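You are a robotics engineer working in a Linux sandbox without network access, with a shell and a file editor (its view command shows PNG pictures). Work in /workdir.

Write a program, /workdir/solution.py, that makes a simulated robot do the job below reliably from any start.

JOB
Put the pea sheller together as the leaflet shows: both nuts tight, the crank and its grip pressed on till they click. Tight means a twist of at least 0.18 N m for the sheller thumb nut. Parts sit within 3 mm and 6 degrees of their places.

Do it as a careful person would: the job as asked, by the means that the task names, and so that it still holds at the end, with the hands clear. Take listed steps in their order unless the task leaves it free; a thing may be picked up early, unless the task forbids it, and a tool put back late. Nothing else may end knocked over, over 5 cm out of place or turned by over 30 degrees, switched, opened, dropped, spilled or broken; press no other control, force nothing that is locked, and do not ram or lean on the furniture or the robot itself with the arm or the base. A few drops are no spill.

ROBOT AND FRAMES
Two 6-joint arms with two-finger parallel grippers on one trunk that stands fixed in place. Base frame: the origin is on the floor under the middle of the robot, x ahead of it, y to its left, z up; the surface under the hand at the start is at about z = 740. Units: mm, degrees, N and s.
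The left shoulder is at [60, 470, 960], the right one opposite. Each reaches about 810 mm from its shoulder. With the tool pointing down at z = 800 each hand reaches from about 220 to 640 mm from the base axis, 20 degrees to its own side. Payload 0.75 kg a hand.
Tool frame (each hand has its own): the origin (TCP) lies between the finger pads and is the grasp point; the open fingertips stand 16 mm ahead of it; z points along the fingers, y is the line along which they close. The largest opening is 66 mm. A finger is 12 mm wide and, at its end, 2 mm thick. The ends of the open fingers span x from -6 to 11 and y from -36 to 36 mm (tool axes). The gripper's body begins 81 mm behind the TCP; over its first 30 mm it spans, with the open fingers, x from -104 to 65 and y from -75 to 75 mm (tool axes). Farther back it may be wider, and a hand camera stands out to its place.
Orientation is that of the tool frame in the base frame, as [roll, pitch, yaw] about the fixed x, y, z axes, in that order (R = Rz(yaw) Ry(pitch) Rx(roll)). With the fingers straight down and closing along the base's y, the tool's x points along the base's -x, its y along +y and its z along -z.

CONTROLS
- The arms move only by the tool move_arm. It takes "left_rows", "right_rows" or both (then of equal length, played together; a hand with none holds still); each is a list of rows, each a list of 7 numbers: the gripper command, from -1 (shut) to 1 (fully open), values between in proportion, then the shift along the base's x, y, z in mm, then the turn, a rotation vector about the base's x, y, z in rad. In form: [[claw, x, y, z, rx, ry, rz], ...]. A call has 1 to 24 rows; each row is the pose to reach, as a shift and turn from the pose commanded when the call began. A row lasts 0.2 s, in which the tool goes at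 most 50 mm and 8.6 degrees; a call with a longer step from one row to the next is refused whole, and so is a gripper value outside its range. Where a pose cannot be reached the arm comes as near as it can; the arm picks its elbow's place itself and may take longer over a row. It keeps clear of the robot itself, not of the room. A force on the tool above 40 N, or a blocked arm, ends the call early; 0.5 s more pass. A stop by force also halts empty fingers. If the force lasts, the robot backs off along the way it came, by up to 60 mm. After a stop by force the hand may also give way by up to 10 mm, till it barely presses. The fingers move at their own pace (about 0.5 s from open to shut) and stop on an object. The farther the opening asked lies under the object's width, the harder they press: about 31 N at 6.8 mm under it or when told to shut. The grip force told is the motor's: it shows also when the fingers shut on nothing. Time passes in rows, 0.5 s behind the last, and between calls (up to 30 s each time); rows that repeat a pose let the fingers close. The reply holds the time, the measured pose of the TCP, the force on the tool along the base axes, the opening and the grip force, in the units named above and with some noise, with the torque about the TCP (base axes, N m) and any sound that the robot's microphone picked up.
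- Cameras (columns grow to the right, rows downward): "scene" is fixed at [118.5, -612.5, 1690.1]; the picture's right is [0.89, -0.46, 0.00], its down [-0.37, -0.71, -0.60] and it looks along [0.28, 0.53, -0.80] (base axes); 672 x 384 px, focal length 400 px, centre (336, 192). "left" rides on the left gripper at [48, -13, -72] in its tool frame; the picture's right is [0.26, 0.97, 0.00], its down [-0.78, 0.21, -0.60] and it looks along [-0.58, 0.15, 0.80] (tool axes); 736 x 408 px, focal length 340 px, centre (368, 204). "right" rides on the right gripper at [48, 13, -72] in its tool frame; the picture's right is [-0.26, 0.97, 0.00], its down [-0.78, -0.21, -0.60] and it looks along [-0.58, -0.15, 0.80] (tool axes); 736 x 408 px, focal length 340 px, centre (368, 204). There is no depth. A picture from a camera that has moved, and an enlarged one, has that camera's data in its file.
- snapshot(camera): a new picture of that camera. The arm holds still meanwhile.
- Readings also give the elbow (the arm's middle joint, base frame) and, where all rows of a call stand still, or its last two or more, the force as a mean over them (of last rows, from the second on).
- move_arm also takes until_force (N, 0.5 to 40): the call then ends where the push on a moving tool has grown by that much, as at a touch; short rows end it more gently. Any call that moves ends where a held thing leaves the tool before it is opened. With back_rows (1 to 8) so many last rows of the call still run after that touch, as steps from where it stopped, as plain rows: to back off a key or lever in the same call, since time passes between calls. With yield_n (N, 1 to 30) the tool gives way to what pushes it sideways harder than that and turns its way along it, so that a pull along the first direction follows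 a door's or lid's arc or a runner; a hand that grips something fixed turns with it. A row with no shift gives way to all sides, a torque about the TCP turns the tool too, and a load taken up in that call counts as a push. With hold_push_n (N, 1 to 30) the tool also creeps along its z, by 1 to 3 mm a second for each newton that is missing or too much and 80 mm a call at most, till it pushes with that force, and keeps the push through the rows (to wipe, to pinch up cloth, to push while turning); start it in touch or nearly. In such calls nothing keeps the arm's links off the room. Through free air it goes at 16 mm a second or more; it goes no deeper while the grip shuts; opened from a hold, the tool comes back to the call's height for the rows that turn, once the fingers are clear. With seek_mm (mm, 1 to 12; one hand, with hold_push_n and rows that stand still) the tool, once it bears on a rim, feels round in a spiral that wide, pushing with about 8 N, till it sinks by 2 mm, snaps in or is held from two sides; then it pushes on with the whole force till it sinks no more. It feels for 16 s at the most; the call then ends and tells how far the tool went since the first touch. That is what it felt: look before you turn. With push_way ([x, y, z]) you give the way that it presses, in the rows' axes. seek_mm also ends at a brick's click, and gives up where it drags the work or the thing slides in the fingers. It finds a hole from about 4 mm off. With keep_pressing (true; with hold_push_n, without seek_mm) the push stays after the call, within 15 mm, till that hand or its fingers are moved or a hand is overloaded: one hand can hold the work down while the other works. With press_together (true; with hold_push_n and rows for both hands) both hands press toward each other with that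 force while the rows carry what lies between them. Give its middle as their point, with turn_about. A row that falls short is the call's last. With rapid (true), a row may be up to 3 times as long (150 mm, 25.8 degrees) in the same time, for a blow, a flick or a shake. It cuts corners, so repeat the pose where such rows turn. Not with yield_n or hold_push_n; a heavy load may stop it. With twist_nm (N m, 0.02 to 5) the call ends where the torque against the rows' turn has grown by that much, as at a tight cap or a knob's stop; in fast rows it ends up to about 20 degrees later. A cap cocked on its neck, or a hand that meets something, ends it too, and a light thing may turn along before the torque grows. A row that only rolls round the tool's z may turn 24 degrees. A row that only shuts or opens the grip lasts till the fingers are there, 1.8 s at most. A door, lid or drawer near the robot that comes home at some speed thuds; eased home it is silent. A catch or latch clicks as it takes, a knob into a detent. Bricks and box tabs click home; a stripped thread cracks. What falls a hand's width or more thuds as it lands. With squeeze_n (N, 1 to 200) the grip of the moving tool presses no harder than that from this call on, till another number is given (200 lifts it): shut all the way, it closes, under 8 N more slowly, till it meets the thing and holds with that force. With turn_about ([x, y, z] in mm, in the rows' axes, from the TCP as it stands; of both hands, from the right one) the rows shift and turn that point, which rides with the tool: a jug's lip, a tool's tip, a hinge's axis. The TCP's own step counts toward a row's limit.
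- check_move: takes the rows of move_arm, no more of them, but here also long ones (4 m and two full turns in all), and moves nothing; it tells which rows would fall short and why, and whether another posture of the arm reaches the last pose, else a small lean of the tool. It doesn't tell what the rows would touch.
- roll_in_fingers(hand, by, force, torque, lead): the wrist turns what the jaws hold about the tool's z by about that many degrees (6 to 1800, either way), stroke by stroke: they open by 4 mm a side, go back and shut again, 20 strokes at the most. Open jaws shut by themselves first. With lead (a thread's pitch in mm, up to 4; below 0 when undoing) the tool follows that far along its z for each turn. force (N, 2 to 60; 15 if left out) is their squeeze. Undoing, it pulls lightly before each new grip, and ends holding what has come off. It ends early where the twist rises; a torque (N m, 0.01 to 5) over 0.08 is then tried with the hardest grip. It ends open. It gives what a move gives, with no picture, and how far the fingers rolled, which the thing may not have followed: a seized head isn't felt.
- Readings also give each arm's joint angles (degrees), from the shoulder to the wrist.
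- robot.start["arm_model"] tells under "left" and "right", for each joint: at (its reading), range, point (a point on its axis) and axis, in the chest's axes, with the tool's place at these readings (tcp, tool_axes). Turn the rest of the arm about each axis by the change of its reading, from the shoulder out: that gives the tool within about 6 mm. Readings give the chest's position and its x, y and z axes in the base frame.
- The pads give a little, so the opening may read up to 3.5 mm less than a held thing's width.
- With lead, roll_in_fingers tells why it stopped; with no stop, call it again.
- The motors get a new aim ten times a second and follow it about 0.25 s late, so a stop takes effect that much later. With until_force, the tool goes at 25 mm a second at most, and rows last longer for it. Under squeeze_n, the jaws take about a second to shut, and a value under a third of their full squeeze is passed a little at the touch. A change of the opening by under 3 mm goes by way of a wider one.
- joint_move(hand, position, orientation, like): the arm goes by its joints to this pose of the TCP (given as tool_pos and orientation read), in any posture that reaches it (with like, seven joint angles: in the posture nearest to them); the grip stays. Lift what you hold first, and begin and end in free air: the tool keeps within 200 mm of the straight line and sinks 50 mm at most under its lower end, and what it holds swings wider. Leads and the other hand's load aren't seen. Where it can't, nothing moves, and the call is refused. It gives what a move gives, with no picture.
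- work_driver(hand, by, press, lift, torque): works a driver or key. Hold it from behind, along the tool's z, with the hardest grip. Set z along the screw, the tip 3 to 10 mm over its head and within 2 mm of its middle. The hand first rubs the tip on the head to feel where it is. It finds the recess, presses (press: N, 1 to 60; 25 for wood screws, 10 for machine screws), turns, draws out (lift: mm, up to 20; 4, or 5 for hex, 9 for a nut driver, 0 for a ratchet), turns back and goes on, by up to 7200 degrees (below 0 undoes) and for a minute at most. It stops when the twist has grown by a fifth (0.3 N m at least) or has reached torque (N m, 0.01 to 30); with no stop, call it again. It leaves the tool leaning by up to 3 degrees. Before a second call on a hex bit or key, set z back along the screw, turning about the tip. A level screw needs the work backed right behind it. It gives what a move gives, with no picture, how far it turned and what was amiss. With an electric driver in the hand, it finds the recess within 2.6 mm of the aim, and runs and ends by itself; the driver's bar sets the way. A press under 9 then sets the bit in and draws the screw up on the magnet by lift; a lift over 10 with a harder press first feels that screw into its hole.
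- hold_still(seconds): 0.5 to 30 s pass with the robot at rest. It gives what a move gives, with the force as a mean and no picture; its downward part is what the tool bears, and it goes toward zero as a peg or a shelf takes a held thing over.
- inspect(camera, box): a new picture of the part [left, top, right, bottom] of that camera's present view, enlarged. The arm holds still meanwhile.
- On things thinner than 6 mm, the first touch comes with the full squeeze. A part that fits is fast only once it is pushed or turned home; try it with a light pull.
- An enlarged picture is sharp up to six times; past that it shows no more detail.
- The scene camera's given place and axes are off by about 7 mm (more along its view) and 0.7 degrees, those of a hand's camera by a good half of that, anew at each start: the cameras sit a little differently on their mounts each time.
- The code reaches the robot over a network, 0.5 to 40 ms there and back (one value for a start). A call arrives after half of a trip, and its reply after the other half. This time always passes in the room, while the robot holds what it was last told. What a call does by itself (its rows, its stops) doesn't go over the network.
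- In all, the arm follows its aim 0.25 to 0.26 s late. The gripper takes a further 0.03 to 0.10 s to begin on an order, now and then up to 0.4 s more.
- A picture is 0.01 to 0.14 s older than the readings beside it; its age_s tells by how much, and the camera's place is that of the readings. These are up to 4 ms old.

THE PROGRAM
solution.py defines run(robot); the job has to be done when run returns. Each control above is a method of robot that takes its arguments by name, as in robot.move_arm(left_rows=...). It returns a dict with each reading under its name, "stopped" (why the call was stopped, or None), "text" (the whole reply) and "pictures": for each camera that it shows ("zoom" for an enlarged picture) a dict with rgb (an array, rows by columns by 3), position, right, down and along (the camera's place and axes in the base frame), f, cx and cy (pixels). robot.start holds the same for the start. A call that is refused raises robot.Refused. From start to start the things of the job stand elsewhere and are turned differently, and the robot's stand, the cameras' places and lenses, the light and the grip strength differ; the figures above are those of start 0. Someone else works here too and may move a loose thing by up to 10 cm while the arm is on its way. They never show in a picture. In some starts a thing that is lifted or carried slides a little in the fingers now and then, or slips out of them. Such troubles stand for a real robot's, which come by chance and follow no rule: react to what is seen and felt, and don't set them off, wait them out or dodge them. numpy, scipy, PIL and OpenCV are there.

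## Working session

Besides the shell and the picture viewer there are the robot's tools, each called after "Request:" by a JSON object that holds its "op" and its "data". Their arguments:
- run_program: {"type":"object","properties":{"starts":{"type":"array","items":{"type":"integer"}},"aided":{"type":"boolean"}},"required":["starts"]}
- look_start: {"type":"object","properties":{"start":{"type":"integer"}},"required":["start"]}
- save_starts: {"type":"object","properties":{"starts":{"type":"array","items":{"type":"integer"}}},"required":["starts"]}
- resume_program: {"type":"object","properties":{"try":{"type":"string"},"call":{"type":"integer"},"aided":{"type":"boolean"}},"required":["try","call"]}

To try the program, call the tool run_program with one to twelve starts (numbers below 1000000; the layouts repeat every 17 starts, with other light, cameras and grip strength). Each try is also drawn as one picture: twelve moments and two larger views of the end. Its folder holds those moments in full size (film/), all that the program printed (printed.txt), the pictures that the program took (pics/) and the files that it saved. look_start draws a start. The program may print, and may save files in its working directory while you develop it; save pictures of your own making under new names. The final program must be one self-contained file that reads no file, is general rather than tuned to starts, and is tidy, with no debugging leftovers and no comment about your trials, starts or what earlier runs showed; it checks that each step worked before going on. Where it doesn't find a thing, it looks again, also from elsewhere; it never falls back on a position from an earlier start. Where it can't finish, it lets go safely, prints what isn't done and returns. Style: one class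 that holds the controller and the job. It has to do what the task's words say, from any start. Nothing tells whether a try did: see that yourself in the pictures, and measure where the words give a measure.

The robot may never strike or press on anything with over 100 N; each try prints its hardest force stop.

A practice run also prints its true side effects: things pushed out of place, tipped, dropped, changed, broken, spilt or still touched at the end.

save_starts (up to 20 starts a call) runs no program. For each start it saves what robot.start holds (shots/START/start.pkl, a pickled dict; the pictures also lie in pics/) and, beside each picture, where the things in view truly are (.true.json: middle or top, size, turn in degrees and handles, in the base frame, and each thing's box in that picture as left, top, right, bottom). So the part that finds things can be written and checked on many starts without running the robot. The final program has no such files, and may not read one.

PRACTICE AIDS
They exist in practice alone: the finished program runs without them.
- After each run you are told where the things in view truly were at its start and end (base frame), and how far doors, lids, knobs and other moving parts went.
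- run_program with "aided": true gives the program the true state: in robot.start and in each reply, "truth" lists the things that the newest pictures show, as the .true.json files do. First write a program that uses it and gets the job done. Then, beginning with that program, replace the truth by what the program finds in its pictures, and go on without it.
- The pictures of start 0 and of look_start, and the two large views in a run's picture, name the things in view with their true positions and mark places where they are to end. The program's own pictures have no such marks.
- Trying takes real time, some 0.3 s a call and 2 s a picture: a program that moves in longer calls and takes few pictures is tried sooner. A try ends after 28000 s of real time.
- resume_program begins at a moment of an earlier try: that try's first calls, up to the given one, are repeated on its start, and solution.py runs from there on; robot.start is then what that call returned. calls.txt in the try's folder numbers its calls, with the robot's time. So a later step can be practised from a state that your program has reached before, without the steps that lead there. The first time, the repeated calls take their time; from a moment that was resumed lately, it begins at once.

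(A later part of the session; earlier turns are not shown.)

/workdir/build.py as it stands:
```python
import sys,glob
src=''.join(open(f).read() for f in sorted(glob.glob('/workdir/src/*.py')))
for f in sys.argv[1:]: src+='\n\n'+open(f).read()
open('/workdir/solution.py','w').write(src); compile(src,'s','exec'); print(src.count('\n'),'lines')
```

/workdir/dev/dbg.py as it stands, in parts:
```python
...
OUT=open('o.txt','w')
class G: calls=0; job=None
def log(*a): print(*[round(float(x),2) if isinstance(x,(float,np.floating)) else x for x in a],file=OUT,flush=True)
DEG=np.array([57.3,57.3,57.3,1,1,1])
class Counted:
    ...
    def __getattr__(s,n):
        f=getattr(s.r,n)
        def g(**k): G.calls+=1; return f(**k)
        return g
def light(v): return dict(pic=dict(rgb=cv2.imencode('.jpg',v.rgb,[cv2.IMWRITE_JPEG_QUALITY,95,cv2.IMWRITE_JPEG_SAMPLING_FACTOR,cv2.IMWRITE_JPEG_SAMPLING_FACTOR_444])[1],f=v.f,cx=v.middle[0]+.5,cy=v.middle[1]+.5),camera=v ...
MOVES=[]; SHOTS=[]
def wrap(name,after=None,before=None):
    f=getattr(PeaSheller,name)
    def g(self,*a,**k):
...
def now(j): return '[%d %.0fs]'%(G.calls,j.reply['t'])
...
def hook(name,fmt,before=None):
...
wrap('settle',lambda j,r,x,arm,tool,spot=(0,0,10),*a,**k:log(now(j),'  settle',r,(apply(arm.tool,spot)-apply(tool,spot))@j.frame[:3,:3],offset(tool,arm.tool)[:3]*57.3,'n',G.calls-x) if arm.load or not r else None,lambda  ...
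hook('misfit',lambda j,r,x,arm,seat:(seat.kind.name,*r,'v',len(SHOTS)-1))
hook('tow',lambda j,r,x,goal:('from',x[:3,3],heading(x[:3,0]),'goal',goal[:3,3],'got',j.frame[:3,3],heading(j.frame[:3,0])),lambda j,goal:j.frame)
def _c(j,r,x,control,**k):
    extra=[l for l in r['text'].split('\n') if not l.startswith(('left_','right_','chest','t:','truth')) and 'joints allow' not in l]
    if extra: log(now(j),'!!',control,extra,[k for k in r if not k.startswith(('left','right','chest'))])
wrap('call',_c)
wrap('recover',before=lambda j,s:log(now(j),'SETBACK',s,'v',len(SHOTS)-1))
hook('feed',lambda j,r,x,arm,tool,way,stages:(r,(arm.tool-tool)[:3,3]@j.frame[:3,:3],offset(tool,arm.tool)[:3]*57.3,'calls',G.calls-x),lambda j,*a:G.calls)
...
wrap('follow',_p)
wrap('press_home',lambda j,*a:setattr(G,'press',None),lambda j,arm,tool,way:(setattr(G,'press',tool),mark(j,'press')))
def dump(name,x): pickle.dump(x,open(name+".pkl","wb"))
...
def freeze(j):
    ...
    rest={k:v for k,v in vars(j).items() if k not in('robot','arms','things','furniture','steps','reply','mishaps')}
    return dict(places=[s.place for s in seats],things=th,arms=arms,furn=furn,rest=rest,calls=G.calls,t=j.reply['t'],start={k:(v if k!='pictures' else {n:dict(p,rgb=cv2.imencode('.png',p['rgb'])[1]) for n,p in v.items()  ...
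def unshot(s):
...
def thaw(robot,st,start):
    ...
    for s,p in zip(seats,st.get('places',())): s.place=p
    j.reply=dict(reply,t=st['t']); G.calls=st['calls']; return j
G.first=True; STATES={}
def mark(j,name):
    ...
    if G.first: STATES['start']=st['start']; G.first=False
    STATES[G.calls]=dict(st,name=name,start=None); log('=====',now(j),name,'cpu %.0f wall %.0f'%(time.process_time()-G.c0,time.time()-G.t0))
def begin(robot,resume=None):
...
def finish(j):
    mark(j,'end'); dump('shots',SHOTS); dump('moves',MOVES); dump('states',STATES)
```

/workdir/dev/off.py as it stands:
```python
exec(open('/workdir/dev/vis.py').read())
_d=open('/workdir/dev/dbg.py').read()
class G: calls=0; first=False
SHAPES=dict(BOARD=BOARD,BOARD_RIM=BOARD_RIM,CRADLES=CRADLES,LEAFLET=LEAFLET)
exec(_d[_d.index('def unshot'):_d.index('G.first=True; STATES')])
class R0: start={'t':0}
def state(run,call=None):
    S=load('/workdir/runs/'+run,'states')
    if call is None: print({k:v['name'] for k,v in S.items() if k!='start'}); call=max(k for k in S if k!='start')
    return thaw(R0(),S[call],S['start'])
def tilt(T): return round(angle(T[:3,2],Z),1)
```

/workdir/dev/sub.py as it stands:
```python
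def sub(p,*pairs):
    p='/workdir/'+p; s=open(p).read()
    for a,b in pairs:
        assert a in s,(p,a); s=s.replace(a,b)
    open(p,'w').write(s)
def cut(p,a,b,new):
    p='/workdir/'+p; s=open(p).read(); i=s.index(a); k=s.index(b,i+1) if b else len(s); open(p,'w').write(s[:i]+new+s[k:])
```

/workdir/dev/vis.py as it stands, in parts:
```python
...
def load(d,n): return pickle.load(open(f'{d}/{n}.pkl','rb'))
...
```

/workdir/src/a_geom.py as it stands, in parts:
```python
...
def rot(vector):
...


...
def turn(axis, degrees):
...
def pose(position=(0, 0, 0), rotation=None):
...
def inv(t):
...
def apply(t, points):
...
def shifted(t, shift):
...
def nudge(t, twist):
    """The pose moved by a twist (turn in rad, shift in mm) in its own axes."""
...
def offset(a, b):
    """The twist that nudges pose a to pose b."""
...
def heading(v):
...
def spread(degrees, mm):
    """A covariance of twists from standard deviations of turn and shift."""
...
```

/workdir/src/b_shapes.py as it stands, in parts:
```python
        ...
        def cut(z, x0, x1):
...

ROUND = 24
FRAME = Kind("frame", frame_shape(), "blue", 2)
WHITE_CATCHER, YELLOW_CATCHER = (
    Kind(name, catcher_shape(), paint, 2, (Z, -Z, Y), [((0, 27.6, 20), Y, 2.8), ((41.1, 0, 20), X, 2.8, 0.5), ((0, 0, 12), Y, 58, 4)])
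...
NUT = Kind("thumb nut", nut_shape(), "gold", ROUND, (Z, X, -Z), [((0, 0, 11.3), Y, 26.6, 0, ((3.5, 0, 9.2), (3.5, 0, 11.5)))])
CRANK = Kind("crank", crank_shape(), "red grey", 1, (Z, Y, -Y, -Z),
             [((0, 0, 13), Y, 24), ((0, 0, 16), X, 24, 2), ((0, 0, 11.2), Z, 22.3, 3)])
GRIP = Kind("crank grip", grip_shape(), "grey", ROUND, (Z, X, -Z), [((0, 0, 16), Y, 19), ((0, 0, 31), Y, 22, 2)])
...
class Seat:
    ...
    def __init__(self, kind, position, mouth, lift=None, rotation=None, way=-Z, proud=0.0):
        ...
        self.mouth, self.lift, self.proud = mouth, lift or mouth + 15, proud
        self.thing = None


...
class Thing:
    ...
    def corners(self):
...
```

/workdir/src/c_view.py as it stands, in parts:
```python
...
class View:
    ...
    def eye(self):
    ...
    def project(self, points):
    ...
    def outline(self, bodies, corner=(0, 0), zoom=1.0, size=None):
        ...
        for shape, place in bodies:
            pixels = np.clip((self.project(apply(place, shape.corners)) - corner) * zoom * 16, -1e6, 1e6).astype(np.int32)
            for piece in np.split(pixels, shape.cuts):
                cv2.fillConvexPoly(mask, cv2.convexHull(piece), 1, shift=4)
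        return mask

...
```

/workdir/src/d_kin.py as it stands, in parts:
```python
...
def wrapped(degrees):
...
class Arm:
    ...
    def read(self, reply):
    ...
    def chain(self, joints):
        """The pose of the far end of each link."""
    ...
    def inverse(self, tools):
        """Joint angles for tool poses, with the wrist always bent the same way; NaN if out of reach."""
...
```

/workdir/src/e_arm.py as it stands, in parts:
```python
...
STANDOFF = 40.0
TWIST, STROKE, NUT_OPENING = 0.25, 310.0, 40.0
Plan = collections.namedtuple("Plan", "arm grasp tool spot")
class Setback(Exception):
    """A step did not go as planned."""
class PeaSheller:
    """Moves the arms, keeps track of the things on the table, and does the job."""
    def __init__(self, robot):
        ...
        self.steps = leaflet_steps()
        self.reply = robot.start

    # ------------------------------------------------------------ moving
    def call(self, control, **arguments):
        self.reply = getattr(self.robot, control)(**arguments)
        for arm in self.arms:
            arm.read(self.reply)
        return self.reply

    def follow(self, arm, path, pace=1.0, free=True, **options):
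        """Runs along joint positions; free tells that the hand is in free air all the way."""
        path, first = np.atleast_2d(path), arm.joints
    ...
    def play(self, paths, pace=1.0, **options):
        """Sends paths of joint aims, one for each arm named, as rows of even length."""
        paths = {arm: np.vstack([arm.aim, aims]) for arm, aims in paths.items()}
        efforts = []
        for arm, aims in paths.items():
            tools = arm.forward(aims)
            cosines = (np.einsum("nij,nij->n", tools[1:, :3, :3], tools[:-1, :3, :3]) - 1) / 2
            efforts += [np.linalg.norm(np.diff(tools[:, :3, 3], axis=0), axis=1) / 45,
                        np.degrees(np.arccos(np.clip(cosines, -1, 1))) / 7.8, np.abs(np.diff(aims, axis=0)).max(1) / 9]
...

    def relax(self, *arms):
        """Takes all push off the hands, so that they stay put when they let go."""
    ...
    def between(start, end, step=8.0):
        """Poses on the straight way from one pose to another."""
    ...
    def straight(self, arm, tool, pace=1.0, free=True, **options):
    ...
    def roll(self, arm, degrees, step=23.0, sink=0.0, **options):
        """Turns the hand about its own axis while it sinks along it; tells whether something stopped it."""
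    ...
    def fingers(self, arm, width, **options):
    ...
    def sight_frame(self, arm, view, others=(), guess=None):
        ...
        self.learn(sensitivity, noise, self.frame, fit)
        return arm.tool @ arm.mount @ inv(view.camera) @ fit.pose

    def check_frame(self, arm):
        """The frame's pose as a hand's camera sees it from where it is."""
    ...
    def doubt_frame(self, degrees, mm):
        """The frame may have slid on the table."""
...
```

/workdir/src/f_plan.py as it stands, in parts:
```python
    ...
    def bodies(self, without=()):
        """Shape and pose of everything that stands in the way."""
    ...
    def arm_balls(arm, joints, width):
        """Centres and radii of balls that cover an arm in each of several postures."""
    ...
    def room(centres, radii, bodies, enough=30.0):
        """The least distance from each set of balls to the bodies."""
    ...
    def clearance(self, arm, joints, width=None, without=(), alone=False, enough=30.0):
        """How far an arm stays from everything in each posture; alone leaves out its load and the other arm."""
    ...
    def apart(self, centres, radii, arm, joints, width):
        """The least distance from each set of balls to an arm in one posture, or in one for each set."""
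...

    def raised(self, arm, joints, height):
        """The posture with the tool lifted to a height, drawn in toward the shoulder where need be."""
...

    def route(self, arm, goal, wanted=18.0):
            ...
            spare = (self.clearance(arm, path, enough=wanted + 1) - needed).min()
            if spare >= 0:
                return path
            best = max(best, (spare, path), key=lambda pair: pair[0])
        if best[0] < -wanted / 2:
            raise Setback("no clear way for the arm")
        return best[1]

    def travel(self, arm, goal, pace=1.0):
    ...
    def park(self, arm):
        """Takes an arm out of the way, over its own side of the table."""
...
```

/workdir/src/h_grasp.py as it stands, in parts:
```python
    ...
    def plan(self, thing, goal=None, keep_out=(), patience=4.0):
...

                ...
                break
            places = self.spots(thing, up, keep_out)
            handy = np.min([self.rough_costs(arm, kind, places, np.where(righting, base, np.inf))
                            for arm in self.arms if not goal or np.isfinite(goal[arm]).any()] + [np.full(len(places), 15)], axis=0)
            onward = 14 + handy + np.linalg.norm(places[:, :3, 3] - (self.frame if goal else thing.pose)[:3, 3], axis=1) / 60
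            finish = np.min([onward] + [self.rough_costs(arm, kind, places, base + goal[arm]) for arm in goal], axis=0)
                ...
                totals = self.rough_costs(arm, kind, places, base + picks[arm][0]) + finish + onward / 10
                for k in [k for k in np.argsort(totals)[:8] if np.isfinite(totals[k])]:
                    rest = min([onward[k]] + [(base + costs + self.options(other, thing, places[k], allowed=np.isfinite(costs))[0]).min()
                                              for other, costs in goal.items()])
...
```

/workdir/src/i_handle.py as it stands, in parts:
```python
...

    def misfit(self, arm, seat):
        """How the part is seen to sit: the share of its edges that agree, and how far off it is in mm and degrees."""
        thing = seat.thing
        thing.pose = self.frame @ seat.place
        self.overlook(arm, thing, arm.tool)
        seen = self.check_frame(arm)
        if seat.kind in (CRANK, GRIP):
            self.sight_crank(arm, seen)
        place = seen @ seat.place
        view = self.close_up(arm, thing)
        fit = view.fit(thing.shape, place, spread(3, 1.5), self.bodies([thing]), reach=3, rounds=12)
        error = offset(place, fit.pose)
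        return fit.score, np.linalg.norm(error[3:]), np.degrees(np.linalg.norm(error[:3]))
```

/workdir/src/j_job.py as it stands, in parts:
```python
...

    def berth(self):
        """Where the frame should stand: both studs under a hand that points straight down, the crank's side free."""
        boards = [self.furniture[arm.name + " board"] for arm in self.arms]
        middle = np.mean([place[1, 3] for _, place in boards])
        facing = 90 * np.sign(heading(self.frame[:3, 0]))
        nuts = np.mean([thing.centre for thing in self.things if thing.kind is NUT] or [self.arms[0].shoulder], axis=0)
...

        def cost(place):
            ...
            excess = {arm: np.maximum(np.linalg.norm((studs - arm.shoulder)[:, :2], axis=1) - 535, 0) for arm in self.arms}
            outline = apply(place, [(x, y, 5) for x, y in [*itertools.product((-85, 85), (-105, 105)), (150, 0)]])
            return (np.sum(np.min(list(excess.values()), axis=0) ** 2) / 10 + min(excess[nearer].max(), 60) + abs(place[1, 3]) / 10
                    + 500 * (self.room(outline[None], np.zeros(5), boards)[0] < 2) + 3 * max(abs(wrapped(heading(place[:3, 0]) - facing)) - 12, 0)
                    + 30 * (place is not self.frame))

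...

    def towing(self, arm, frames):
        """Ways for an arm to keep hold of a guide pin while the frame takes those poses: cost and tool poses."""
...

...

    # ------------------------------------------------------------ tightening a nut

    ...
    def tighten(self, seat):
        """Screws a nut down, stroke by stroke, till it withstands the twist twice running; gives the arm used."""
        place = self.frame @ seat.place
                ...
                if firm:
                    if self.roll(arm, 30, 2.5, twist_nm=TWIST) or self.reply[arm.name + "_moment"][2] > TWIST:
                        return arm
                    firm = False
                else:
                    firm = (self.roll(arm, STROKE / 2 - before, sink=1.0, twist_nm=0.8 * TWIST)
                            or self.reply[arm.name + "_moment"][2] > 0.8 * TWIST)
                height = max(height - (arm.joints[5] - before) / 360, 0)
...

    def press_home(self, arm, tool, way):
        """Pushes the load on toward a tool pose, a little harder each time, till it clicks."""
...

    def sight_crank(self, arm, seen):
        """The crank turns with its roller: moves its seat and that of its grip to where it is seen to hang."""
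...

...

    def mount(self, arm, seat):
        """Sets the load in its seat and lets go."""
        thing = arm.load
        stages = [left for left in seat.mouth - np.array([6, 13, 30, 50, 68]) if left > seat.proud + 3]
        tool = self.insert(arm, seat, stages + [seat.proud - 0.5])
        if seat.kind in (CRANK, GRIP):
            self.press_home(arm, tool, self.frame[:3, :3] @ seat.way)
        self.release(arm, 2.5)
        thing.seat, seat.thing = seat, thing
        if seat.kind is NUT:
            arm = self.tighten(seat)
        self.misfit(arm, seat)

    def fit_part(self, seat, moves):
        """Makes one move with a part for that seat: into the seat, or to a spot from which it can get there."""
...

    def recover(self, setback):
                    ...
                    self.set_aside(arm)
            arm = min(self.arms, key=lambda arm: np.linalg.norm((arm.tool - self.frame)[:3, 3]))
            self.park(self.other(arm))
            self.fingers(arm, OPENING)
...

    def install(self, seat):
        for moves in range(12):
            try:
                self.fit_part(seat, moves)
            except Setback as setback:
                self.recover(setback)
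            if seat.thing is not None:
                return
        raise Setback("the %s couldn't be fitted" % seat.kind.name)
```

```bash
cd /workdir && cat > /tmp/ed1.py <<'EOF'
exec(open('/workdir/dev/sub.py').read())
sub('src/c_view.py',('''            pixels = np.clip((self.project(apply(place, shape.corners)) - corner) * zoom * 16, -1e6, 1e6).astype(np.int32)
            for piece in np.split(pixels, shape.cuts):
                cv2.fillConvexPoly(mask, cv2.convexHull(piece), 1, shift=4)
''','''            points = apply(place, shape.corners)
            pixels = np.clip((self.project(points) - corner) * zoom * 16, -1e6, 1e6).astype(np.int32)
            ahead = np.logical_or.reduceat((points - self.eye) @ self.camera[:3, 2] > 0, np.r_[0, shape.cuts])
            for piece in itertools.compress(np.split(pixels, shape.cuts), ahead):
                cv2.fillConvexPoly(mask, cv2.convexHull(piece), 1, shift=4)
'''))
sub('src/e_arm.py',('''        self.reply = getattr(self.robot, control)(**arguments)
        for arm in self.arms:
''','''        try:
            self.reply = getattr(self.robot, control)(**arguments)
        except self.robot.Refused as refusal:
            raise Setback("a move was refused: %s" % refusal)
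        self.snapped |= "snap" in str(self.reply.get("heard"))
        for arm in self.arms:
'''),('''        self.reply = robot.start
''','''        self.reply, self.snapped = robot.start, False
'''),('''        efforts = []
        for arm, aims in paths.items():
''','''        efforts = []
        for arm, aims in paths.items():
            if np.isnan(aims).any():
                raise Setback("the way leads out of the arm's reach")
'''),('TWIST, STROKE, NUT_OPENING = 0.25, 310.0, 40.0','TIGHT, STROKE, NUT_OPENING = 0.22, 310.0, 40.0'))
sub('src/f_plan.py',('''            if spare >= 0:
                return path
            best = max(best, (spare, path), key=lambda pair: pair[0])
''','''            best = max(best, (spare, path), key=lambda pair: pair[0])
            if best[0] >= (0 if k < len(ways) + 5 else -wanted / 4):
                break
'''))
sub('src/h_grasp.py',('''            places = self.spots(thing, up, keep_out)
''','''            places = self.spots(thing, up, keep_out)
            if not len(places):
                continue
'''),('''                for k in [k for k in np.argsort(totals)[:8] if np.isfinite(totals[k])]:
''','''                for tried, k in enumerate(k for k in np.argsort(totals)[:30] if np.isfinite(totals[k])):
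                    if tried >= 8 and (up is not kind.ups[0] or patience + totals[k] > min(cost for cost, _ in plans) - 2):
                        break
'''))
cut('src/j_job.py','    def towing(','    # ------------------------------------------------------------ tightening a nut','''    def towing(self, arm, frames, pins):
        """Ways for an arm to keep hold of one of those guide pins while the frame takes those poses: cost and tool poses."""
        turns = frames[:, :3, :3] @ frames[0, :3, :3].T
        tools = []
        for pin, follows, yaw, tilt in itertools.product(pins, (0, 1), range(0, 360, 20), range(-45, 46, 15)):
            rotations = (turns if follows else np.eye(3)[None]) @ turn(Z, yaw) @ turn(Y, 180 + tilt)
            tools.append(np.tile(np.eye(4), (len(frames), 1, 1)))
            tools[-1][:, :3, :3], tools[-1][:, :3, 3] = rotations, frames[:, :3] @ np.r_[pin, 1] - rotations @ (3.5, 0, 10)
        tools = np.array(tools)
        costs, joints = self.strain(arm, tools)
        costs = np.where(np.abs(np.diff(joints, axis=1)).max((1, 2)) < 15, costs.max(1), np.inf)
        for k in (len(frames) - 1, len(frames) // 2, 0):
            self.frame, live = frames[k], np.isfinite(costs)
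            costs[live] = np.maximum(costs[live], self.rate(arm, None, tools[live, k], 10, 0 * Z, 3))
        return [(costs[k], tools[k]) for k in np.argsort(costs)[:100] if np.isfinite(costs[k])]

    def trailing(self, pin, shift):
        """The poses that the frame takes as it trails behind one pin; its friction acts about 70 mm from its middle."""
        frames, count = [self.frame], 2 + int(np.linalg.norm(shift) / 6)
        for _ in range(count):
            lever = frames[-1][:3, :3] @ pin * (1, 1, 0)
            rotation = rot(np.cross(lever, shift / count) / (70 ** 2 + lever @ lever)) @ frames[-1][:3, :3]
            frames.append(pose(apply(frames[-1], pin) + shift / count - rotation @ pin, rotation))
        return np.array(frames)

    def tow_plan(self, goal):
        """The frame's poses and the tool poses that slide it toward the goal, with both hands if both reach it."""
        frames = np.array([self.frame, *self.between(self.frame, goal, 6)])
        left, right = self.arms
        while len(frames) > 2:
            pairs = itertools.product(*(self.towing(arm, frames, PINS[PINS[:, 0] * arm.side * frames[-1, 1, 0] > 0]) for arm in self.arms))
            for (_, ours), (_, theirs) in sorted(pairs, key=lambda pair: pair[0][0] + pair[1][0]):
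                some = [0, len(frames) // 2, -1]
                if self.apart(*self.arm_balls(left, left.inverse(ours[some]), 16), right, right.inverse(theirs[some]), 16).min() > 35:
                    return frames, {left: ours, right: theirs}
            frames = frames[:len(frames) // 2 + 1]
        ways = []
        for arm, pin, share in itertools.product(self.arms, PINS, (0.5, 0.8)):
            frames = self.trailing(pin, share * (apply(goal, pin) - apply(self.frame, pin)))
            remaining = np.linalg.norm(apply(frames[-1], PINS) - apply(goal, PINS), axis=1).mean()
            ways += [(cost + remaining / 8 + 20 * self.grounded(frames[-1]), frames, {arm: tools})
                     for cost, tools in self.towing(arm, frames, [pin])[:1]]
        if not ways:
            raise Setback("no hand reaches the frame")
        return min(ways, key=lambda way: way[0])[1:]

    def tow(self, frames, paths):
        """Slides the frame over the table by its guide pins."""
        for arm in self.arms:
            if arm not in paths:
                self.park(arm)
        for arm, tools in paths.items():
            self.fingers(arm, 16)
            self.travel(arm, arm.inverse(tools[0] @ pose((0, 0, -STANDOFF))))
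            self.reach_in(arm, self.check_frame(arm) @ inv(frames[0]) @ tools[0])
        try:
            for arm in paths:
                self.fingers(arm, 0)
            if any(abs(arm.width - 5.2) > 2.5 for arm in paths):
                raise Setback("a hand missed its pin")
            self.doubt_frame(*((3, 6) if len(paths) == 2 else (8, 10)))
            self.play({arm: arm.aims(arm.inverse(tools))[0] for arm, tools in paths.items()}, 0.15)
            lags = {arm: np.clip((tools[-1] - arm.tool)[:3, 3] * (1, 1, 0), -12, 12) for arm, tools in paths.items()}
            self.play({arm: arm.aims(arm.inverse(shifted(paths[arm][-1], lag))[None])[0] for arm, lag in lags.items()}, 0.1)
            meant, reached = ([apply(tool, (3.5, 0, 10)) for tool in tools]
                              for tools in zip(*((tools[-1], arm.tool) for arm, tools in paths.items())))
            rotation = turn(Z, heading(reached[-1] - reached[0]) - heading(meant[-1] - meant[0]))
            self.frame = pose((np.mean(reached, 0) - rotation @ np.mean(meant, 0)) * (1, 1, 0), rotation) @ frames[-1] @ inv(frames[0]) @ self.frame
        finally:
            self.relax(*paths)
            for arm in paths:
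                self.fingers(arm, 16)
            for arm in paths:
                self.back_off(arm)
        for arm in paths:
            self.check_frame(arm)

    def site_frame(self):
        """Clears the frame's way and draws it to where the hands can work on it from above."""
        for _ in range(16):
            goal = self.berth()
            if np.linalg.norm(offset(self.frame, goal) * (100, 100, 100, 1, 1, 1)) < 12:
                return
            try:
                frames, paths = self.tow_plan(goal)
                lane = [(FRAME.shape, place) for place in [*frames[3::4], frames[-1], *self.between(frames[-1], goal, 25)]]
                in_way = [thing for thing in self.things if thing.seat is None
                          and self.room(thing.corners[None], np.zeros(len(thing.corners)), lane)[0] < 8]
                if in_way:
                    plan = self.prepare(in_way[0], keep_out=lane)
                    self.pick(in_way[0], plan)
                    self.put_down(plan.arm, plan.spot)
                else:
                    self.tow(frames, paths)
            except Setback as setback:
                self.recover(setback)
        raise Setback("the frame couldn't be drawn within reach")

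''')
sub('src/j_job.py',('''    def berth(self):
''','''    def grounded(self, place):
        """Whether the frame or its crank would touch a board there."""
        outline = apply(place, [(x, y, 5) for x, y in [*itertools.product((-85, 85), (-105, 105)), (150, 0)]])
        return self.room(outline[None], np.zeros(5), [self.furniture[arm.name + " board"] for arm in self.arms])[0] < 2

    def berth(self):
'''),('''        boards = [self.furniture[arm.name + " board"] for arm in self.arms]
        middle = np.mean([place[1, 3] for _, place in boards])
''','''        middle = np.mean([self.furniture[arm.name + " board"][1][1, 3] for arm in self.arms])
'''),('''            outline = apply(place, [(x, y, 5) for x, y in [*itertools.product((-85, 85), (-105, 105)), (150, 0)]])
            return''','''            return'''),('''500 * (self.room(outline[None], np.zeros(5), boards)[0] < 2)''','''500 * self.grounded(place)'''),
('''                    if self.roll(arm, 30, 2.5, twist_nm=TWIST) or self.reply[arm.name + "_moment"][2] > TWIST:
''','''                    if self.roll(arm, 60, 5, twist_nm=1.5 * TIGHT) or self.reply[arm.name + "_moment"][2] > TIGHT:
'''),('''twist_nm=0.8 * TWIST)
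                            or self.reply[arm.name + "_moment"][2] > 0.8 * TWIST)''','''twist_nm=0.9 * TIGHT)
                            or self.reply[arm.name + "_moment"][2] > 0.8 * TIGHT)'''))
sub('src/b_shapes.py',('''ROUND = 24
''','''ROUND = 24
PINS = np.array(list(itertools.product((-62, 62), (-42, 42), (81,))), float)
'''))
cut('src/j_job.py','    def press_home(','    def sight_crank(','''    def press_home(self, arm, seat, tool):
        """Pushes the load on toward a tool pose, a little harder each time, till it is heard to snap in.

        If nothing is heard, a light pull tells whether it is fast all the same."""
        way = self.frame[:3, :3] @ seat.way
        self.doubt_frame(1, 2)
        for beyond in range(0, 22, 3):
            if not self.snapped:
                self.follow(arm, arm.inverse(shifted(tool, beyond * way)), 0.12, free=False)
        if not self.snapped:
            self.relax(arm)
            pressed = arm.tool
            self.straight(arm, shifted(pressed, -12 * way), 0.12, free=False)
            if (pressed - arm.tool)[:3, 3] @ way > 7:
                self.straight(arm, shifted(tool, self.exit(seat)), 0.2, free=False)
                raise Setback("the %s didn't click" % seat.kind.name)

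''')
cut('src/j_job.py','    def mount(','    def fit_part(','''    def mount(self, arm, seat):
        """Sets the load in its seat and lets go."""
        thing, self.snapped = arm.load, False
        stages = [left for left in seat.mouth - np.array([6, 13, 30, 50, 68]) if left > seat.proud + 3]
        tool = self.insert(arm, seat, stages + [seat.proud - 0.5])
        if seat.kind in (CRANK, GRIP):
            self.press_home(arm, seat, tool)
        self.release(arm, 2.5)
        thing.seat, seat.thing = seat, thing

''')
cut('src/j_job.py','    def install(',None,'''    def install(self, seat):
        """Gets a part into a seat, and makes sure that it sits there."""
        for moves in range(14):
            try:
                if seat.thing is None:
                    self.fit_part(seat, moves)
                if seat.thing is not None:
                    if seat.kind is NUT:
                        self.tighten(seat)
                    self.verify(seat)
                    seat.done = True
                    return
            except Setback as setback:
                self.recover(setback)
        raise Setback("the %s couldn't be fitted" % seat.kind.name)

    def leave(self):
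        """Puts down what the hands hold and takes them clear."""
        for action, arm in itertools.product((self.set_aside, self.park), self.arms):
            try:
                if action == self.park or arm.load is not None:
                    action(arm)
            except Setback as setback:
                print("setback:", setback)

    def work(self):
        try:
            self.survey()
            self.site_frame()
            for seat in itertools.chain(*self.steps):
                self.install(seat)
        except Setback as setback:
            print("stopped:", setback)
        finally:
            self.leave()
        undone = [seat.kind.name for seat in itertools.chain(*self.steps) if not seat.done]
        print("not done: " + ", ".join(undone) if undone else "The pea sheller is put together.")


def run(robot):
    PeaSheller(robot).work()
''')
sub('src/b_shapes.py',('''        self.thing = None
''','''        self.thing, self.done = None, False
'''))
sub('src/j_job.py',('''till it withstands the twist twice running; gives the arm used."""''','''till it withstands the twist twice running."""'''),('''                        return arm
''','''                        return
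'''),('''            arm = min(self.arms, key=lambda arm: np.linalg.norm((arm.tool - self.frame)[:3, 3]))
''','''            arm = self.nearest(self.frame)
'''))
sub('src/f_plan.py',('''    def raised(''','''    def nearest(self, place):
        return min(self.arms, key=lambda arm: np.linalg.norm((arm.tool - place)[:3, 3]))

    def raised('''))
cut('src/i_handle.py','    def misfit(',None,'''    def misfit(self, arm, seat):
        """Fits a part at its seat in a new picture; gives the fit and how far off it is, as a twist in the seat's axes."""
        thing = seat.thing
        seen = self.check_frame(arm)
        if seat.kind in (CRANK, GRIP):
            self.sight_crank(arm, seen)
        place, way = seen @ seat.place, np.r_[0, 0, 0, seat.way @ seat.place[:3, :3]]
        view, others = self.close_up(arm, thing), self.bodies([thing])
        best = first = view.fit(thing.shape, place, spread(2, 1) + 9 * np.outer(way, way), others, reach=3, rounds=12)
        for high in np.arange(4, seat.mouth + 5, 4) if first.score < 0.6 else ():
            fit = view.fit(thing.shape, nudge(place, -high * way), spread(5, 2), others, reach=3, rounds=12)
            if fit.score > max(best.score, first.score + 0.15) and fit.length > 0.5 * first.length:
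                best = fit
        return best, offset(place, best.pose)

    def verify(self, seat):
        """Looks, if need be from several sides, whether a part sits in its seat; if not, it counts as loose again."""
        thing = seat.thing
        thing.pose = self.frame @ seat.place
        arm, fits = self.nearest(thing.pose), []
        for azimuth in (None, -100, 20, 170):
            if azimuth is None:
                self.overlook(arm, thing, arm.tool)
            elif (posture := self.lookout(arm, thing.centre, 150 + 1.8 * thing.shape.radius, 35, azimuth * arm.side)) is not None:
                self.travel(arm, posture)
            fit, error = self.misfit(arm, seat)
            if fit.score > 0.42 and np.linalg.norm(error[3:]) < 4.5 and np.degrees(np.linalg.norm(error[:3])) < 6:
                return
            fits.append(fit)
        best = max(fits, key=lambda fit: fit.score)
        thing.seat, seat.thing = None, None
        thing.pose, thing.covariance, thing.view = best.pose, spread(3, 2), None
        if best.score < 0.42:
            self.lose(thing, thing.centre)
        raise Setback("the %s doesn't sit in its seat" % seat.kind.name)
''')
EOF
python3 /tmp/ed1.py && python3 build.py && python3 - <<'EOF'
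import json,glob
f=sorted(glob.glob('/workdir/shots/0/pics/*scene*.true.json'))[0]
d=json.load(open(f)); print(type(d)); 
for t in (d if isinstance(d,list) else d.get('things',d))[:20]: print(t)
EOF
cat dev/truth.py
```

```text
2218 lines
<class 'dict'>
{'name': 'sheller frame', 'centre': [366.0, 42.0, 822.0], 'size': [156.0, 204.0, 165.0], 'yaw': 86.0, 'tilt': 0, 'foot_top_z': [740.0, 905.0], 'box': [268, 145, 332, 227]}
{'name': 'bronze bearing fork', 'centre': [443.0, 428.0, 773.0], 'size': [20.0, 30.0, 49.0], 'yaw': -78.0, 'tilt': 0, 'foot_top_z': [749.0, 798.0]}
{'name': 'black pressure block', 'centre': [278.0, 320.0, 757.0], 'size': [20.0, 30.0, 24.0], 'yaw': 76.0, 'tilt': 21, 'foot_top_z': [740.0, 774.0], 'box': [243, 138, 253, 148]}
{'name': 'roller spring', 'centre': [336.0, 244.0, 758.0], 'size': [13.0, 13.0, 18.0], 'yaw': 102.0, 'tilt': 0, 'foot_top_z': [749.0, 766.0]}
{'name': 'tin pod guide', 'centre': [513.0, -118.0, 754.0], 'size': [139.0, 40.0, 29.0], 'yaw': 3.0, 'tilt': 0, 'foot_top_z': [740.0, 769.0], 'box': [359, 208, 400, 229]}
{'name': 'bronze bearing fork', 'centre': [374.0, 163.0, 764.0], 'size': [20.0, 30.0, 49.0], 'yaw': -1.0, 'tilt': 0, 'foot_top_z': [740.0, 789.0]}
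{'name': 'black pressure block', 'centre': [519.0, 229.0, 761.0], 'size': [20.0, 30.0, 24.0], 'yaw': -68.0, 'tilt': 0, 'foot_top_z': [749.0, 773.0], 'box': [321, 130, 332, 140]}
{'name': 'roller spring', 'centre': [349.0, 510.0, 749.0], 'size': [13.0, 13.0, 18.0], 'yaw': -177.0, 'tilt': 0, 'foot_top_z': [740.0, 757.0]}
{'name': 'tin pod guide', 'centre': [565.0, -230.0, 763.0], 'size': [139.0, 40.0, 29.0], 'yaw': -90.0, 'tilt': 0, 'foot_top_z': [749.0, 778.0], 'box': [402, 216, 435, 259]}
{'name': 'white pea catcher', 'centre': [319.0, -194.0, 764.0], 'size': [85.0, 58.0, 30.0], 'yaw': 77.0, 'tilt': 0, 'foot_top_z': [749.0, 779.0], 'box': [326, 244, 346, 281]}
{'name': 'yellow hull catcher', 'centre': [557.0, 61.0, 755.0], 'size': [85.0, 58.0, 30.0], 'yaw': 71.0, 'tilt': 0, 'foot_top_z': [740.0, 770.0]}
{'name': 'green drive roller', 'centre': [565.0, 328.0, 766.0], 'size': [30.0, 30.0, 176.0], 'yaw': -176.0, 'tilt': 90, 'foot_top_z': [751.0, 781.0], 'box': [313, 94, 338, 127]}
{'name': 'cream top roller', 'centre': [500.0, 340.0, 766.0], 'size': [30.0, 30.0, 152.0], 'yaw': -167.0, 'tilt': 90, 'foot_top_z': [751.0, 781.0], 'box': [296, 100, 318, 129]}
{'name': 'blue bridge plate', 'centre': [475.0, -442.0, 759.0], 'size': [148.0, 55.0, 24.0], 'yaw': 62.0, 'tilt': 5, 'foot_top_z': [740.0, 777.0], 'box': [422, 290, 453, 355]}
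{'name': 'sheller thumb nut', 'centre': [494.0, 170.0, 753.0], 'size': [26.0, 26.0, 17.0], 'yaw': -76.0, 'tilt': 90, 'foot_top_z': [740.0, 766.0], 'box': [324, 146, 333, 155]}
{'name': 'sheller thumb nut', 'centre': [469.0, 234.0, 757.0], 'size': [26.0, 26.0, 17.0], 'yaw': -173.0, 'tilt': 0, 'foot_top_z': [749.0, 766.0], 'box': [308, 134, 316, 142]}
import json,glob
def truth(n):
    out={}
    for f in glob.glob(f'/workdir/shots/{n%17}/pics/*.true.json'):
        for t in json.load(open(f))['things']: out[(t['name'],*t['centre'])]=t
    return list(out.values())
if __name__=='__main__':
    for n in range(17): print(n,len(truth(n)),[t['name'] for t in truth(n) if 'crank' in t['name']])
```

```bash
cd /workdir && cat > /tmp/ed2.py <<'EOF'
exec(open('/workdir/dev/sub.py').read())
sub('dev/dbg.py',("        def g(**k): G.calls+=1; return f(**k)\n","""        def g(**k):
            G.calls+=1; r=f(**k)
            if r.get('truth') and r.get('pictures'): G.truth=r['truth']; TRUTHS.append((G.calls,r['truth']))
            return r
"""),("class G: calls=0; job=None","TRUTHS=[]\nclass G: calls=0; job=None; truth=None"),
("hook('misfit',lambda j,r,x,arm,seat:(seat.kind.name,*r,'v',len(SHOTS)-1))","""def true_of(j,seat):
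    T=G.truth
    if not T: return ''
    T=T.get('things',T) if isinstance(T,dict) else T
    fr=[t for c,x in TRUTHS for t in (x.get('things',x) if isinstance(x,dict) else x) if t['name']=='sheller frame']
    if not fr: return ''
    fr=fr[-1]; F=pose(np.array(fr['centre'])-(0,0,82.5),turn(Z,fr['yaw']))
    want=apply(seat.place,seat.kind.shape.centre); key=seat.kind.name.split()
    c=[(np.linalg.norm(apply(inv(F),t['centre'])-want),t) for t in T if all(k in t['name'] for k in key)]
    if not c: return 'none'
    t=min(c,key=lambda p:p[0])[1]
    return 'TRUE %s yaw %d tilt %d %s'%(apply(inv(F),t['centre'])-want,wrapped(t['yaw']-fr['yaw']),t['tilt'],{k:v for k,v in t.items() if k not in('name','centre','size','yaw','tilt','foot_top_z','box')} or '')
hook('misfit',lambda j,r,x,arm,seat:(seat.kind.name,r[0].score,round(r[0].length),r[1]*DEG,true_of(j,seat),'v',len(SHOTS)-1))"""),
("lambda j,r,x,goal:('from',x[:3,3],heading(x[:3,0]),'goal',goal[:3,3],'got',j.frame[:3,3],heading(j.frame[:3,0])),lambda j,goal:j.frame)","lambda j,r,x,fr,p:(len(p),'from',x[:3,3],heading(x[:3,0]),'goal',fr[-1][:3,3],heading(fr[-1][:3,0]),'got',j.frame[:3,3],heading(j.frame[:3,0])),lambda j,*a:j.frame)"),
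("wrap('recover',before=lambda j,s:log(now(j),'SETBACK',s,'v',len(SHOTS)-1))","""def _r(j,s):
    log(now(j),'SETBACK',s,'v',len(SHOTS)-1,[f.name for f in traceback.extract_tb(s.__traceback__) if f.name not in('g',)]); G.press=None; mark(j,'setback')
wrap('recover',before=_r)
_route=PeaSheller.route
def route(j,arm,goal,*a,**k):
    try: return _route(j,arm,goal,*a,**k)
    except Setback:
        log(now(j),'ROUTE',arm.name,list(arm.joints.round(2)),list(goal.round(2)),j.clearance(arm,[arm.joints,goal])); mark(j,'route'); raise
PeaSheller.route=route
wrap('install',before=lambda j,seat:mark(j,seat.kind.name))
wrap('site_frame',before=lambda j:(mark(j,'surveyed'),log('missing',[k.name for k in j.missing()])))
wrap('leave',before=lambda j:mark(j,'leave'))"""),
("lambda j,arm,tool,way:(setattr(G,'press',tool),mark(j,'press')))","lambda j,arm,seat,tool:setattr(G,'press',tool))"),
("places=[s.place for s in seats],","places=[s.place for s in seats],done=[s.done for s in seats],"),
("    j.reply=dict(reply,t=st['t']);","    for s,d in zip(seats,st.get('done',[s.thing is not None for s in seats])): s.done=d\n    j.reply=dict(reply,t=st['t']);"),
("log('=====',now(j),name,'cpu %.0f wall %.0f'%(time.process_time()-G.c0,time.time()-G.t0))","log('=====',now(j),name,'cpu %.0f wall %.0f'%(time.process_time()-G.c0,time.time()-G.t0))"),
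("dump('states',STATES)","dump('states',STATES); dump('truths',TRUTHS)"),
("[k for k in r if not k.startswith(('left','right','chest'))])","')"[2:]+")"))
EOF
python3 /tmp/ed2.py; grep -n "extra" dev/dbg.py | cut -c1-200
cat > dev/full.py <<'EOF'
def run(robot):
    j=begin(robot)
    try: j.work()
    except Exception: log(traceback.format_exc()); print('CRASH')
    finish(j)
EOF
python3 build.py dev/dbg.py dev/full.py; cat dev/vis.py | head -8; cat > /tmp/t.py <<'EOF'
exec(open('/workdir/dev/off.py').read())
import time
j=state('015_start14',207)
for it in range(4):
    t=time.time(); goal=j.berth(); print('frame',j.frame[:3,3],heading(j.frame[:3,0]),'goal',goal[:3,3],heading(goal[:3,0]))
    if np.linalg.norm(offset(j.frame, goal) * (100, 100, 100, 1, 1, 1)) < 12: break
    frames,paths=j.tow_plan(goal); print([a.name for a in paths],frames[-1][:3,3],heading(frames[-1][:3,0]),j.grounded(frames[-1]),time.time()-t)
    j.frame=frames[-1]
EOF
python3 /tmp/t.py
```

```text
70:    extra=[l for l in r['text'].split('\n') if not l.startswith(('left_','right_','chest','t:','truth')) and 'joints allow' not in l]
71:    if extra: log(now(j),'!!',control,extra,)
74:    log(now(j),'SETBACK',s,'v',len(SHOTS)-1,[f.name for f in traceback.extract_tb(s.__traceback__) if f.name not in('g',)]); G.press=None; mark(j,'setback')
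2355 lines
import os; os.environ['OMP_NUM_THREADS']='1'
import pickle,sys,json,glob,time
for _f in sorted(glob.glob('/workdir/src/*.py'))[:1]: pass
exec(compile(''.join(open(f).read() for f in sorted(glob.glob('/workdir/src/*.py'))),'/workdir/solution.py','exec'))
np.set_printoptions(precision=2,suppress=True,linewidth=170)
from PIL import Image
def campose(p): return pose(p['position'],orthonormal(np.array([p['right'],p['down'],p['along']]).T))
def mkview(p): return View(p,campose(p))
frame [511.54 162.95 740.44] 149.29649180184936 goal [374.    93.   740.44] 90.0
['left'] [419.48 103.54 740.44] 86.97249722397231 False 10.936960220336914
frame [419.48 103.54 740.44] 86.97249722397231 goal [419.48 103.54 740.44] 86.97249722397231
```

```bash
cd /workdir && sed -i "s/if extra: log(now(j),'!!',control,extra,)/if extra: log(now(j),'!!',control,str(extra)[:200])/" dev/dbg.py && python3 build.py dev/dbg.py dev/full.py; free -g; df -h /workdir | tail -1
```

```text
2355 lines
               total        used        free      shared  buff/cache   available
Mem:               3           0           3           0           0           3
Swap:              0           0           0
/dev/vda        252G  2.9G   79G   4% /
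```

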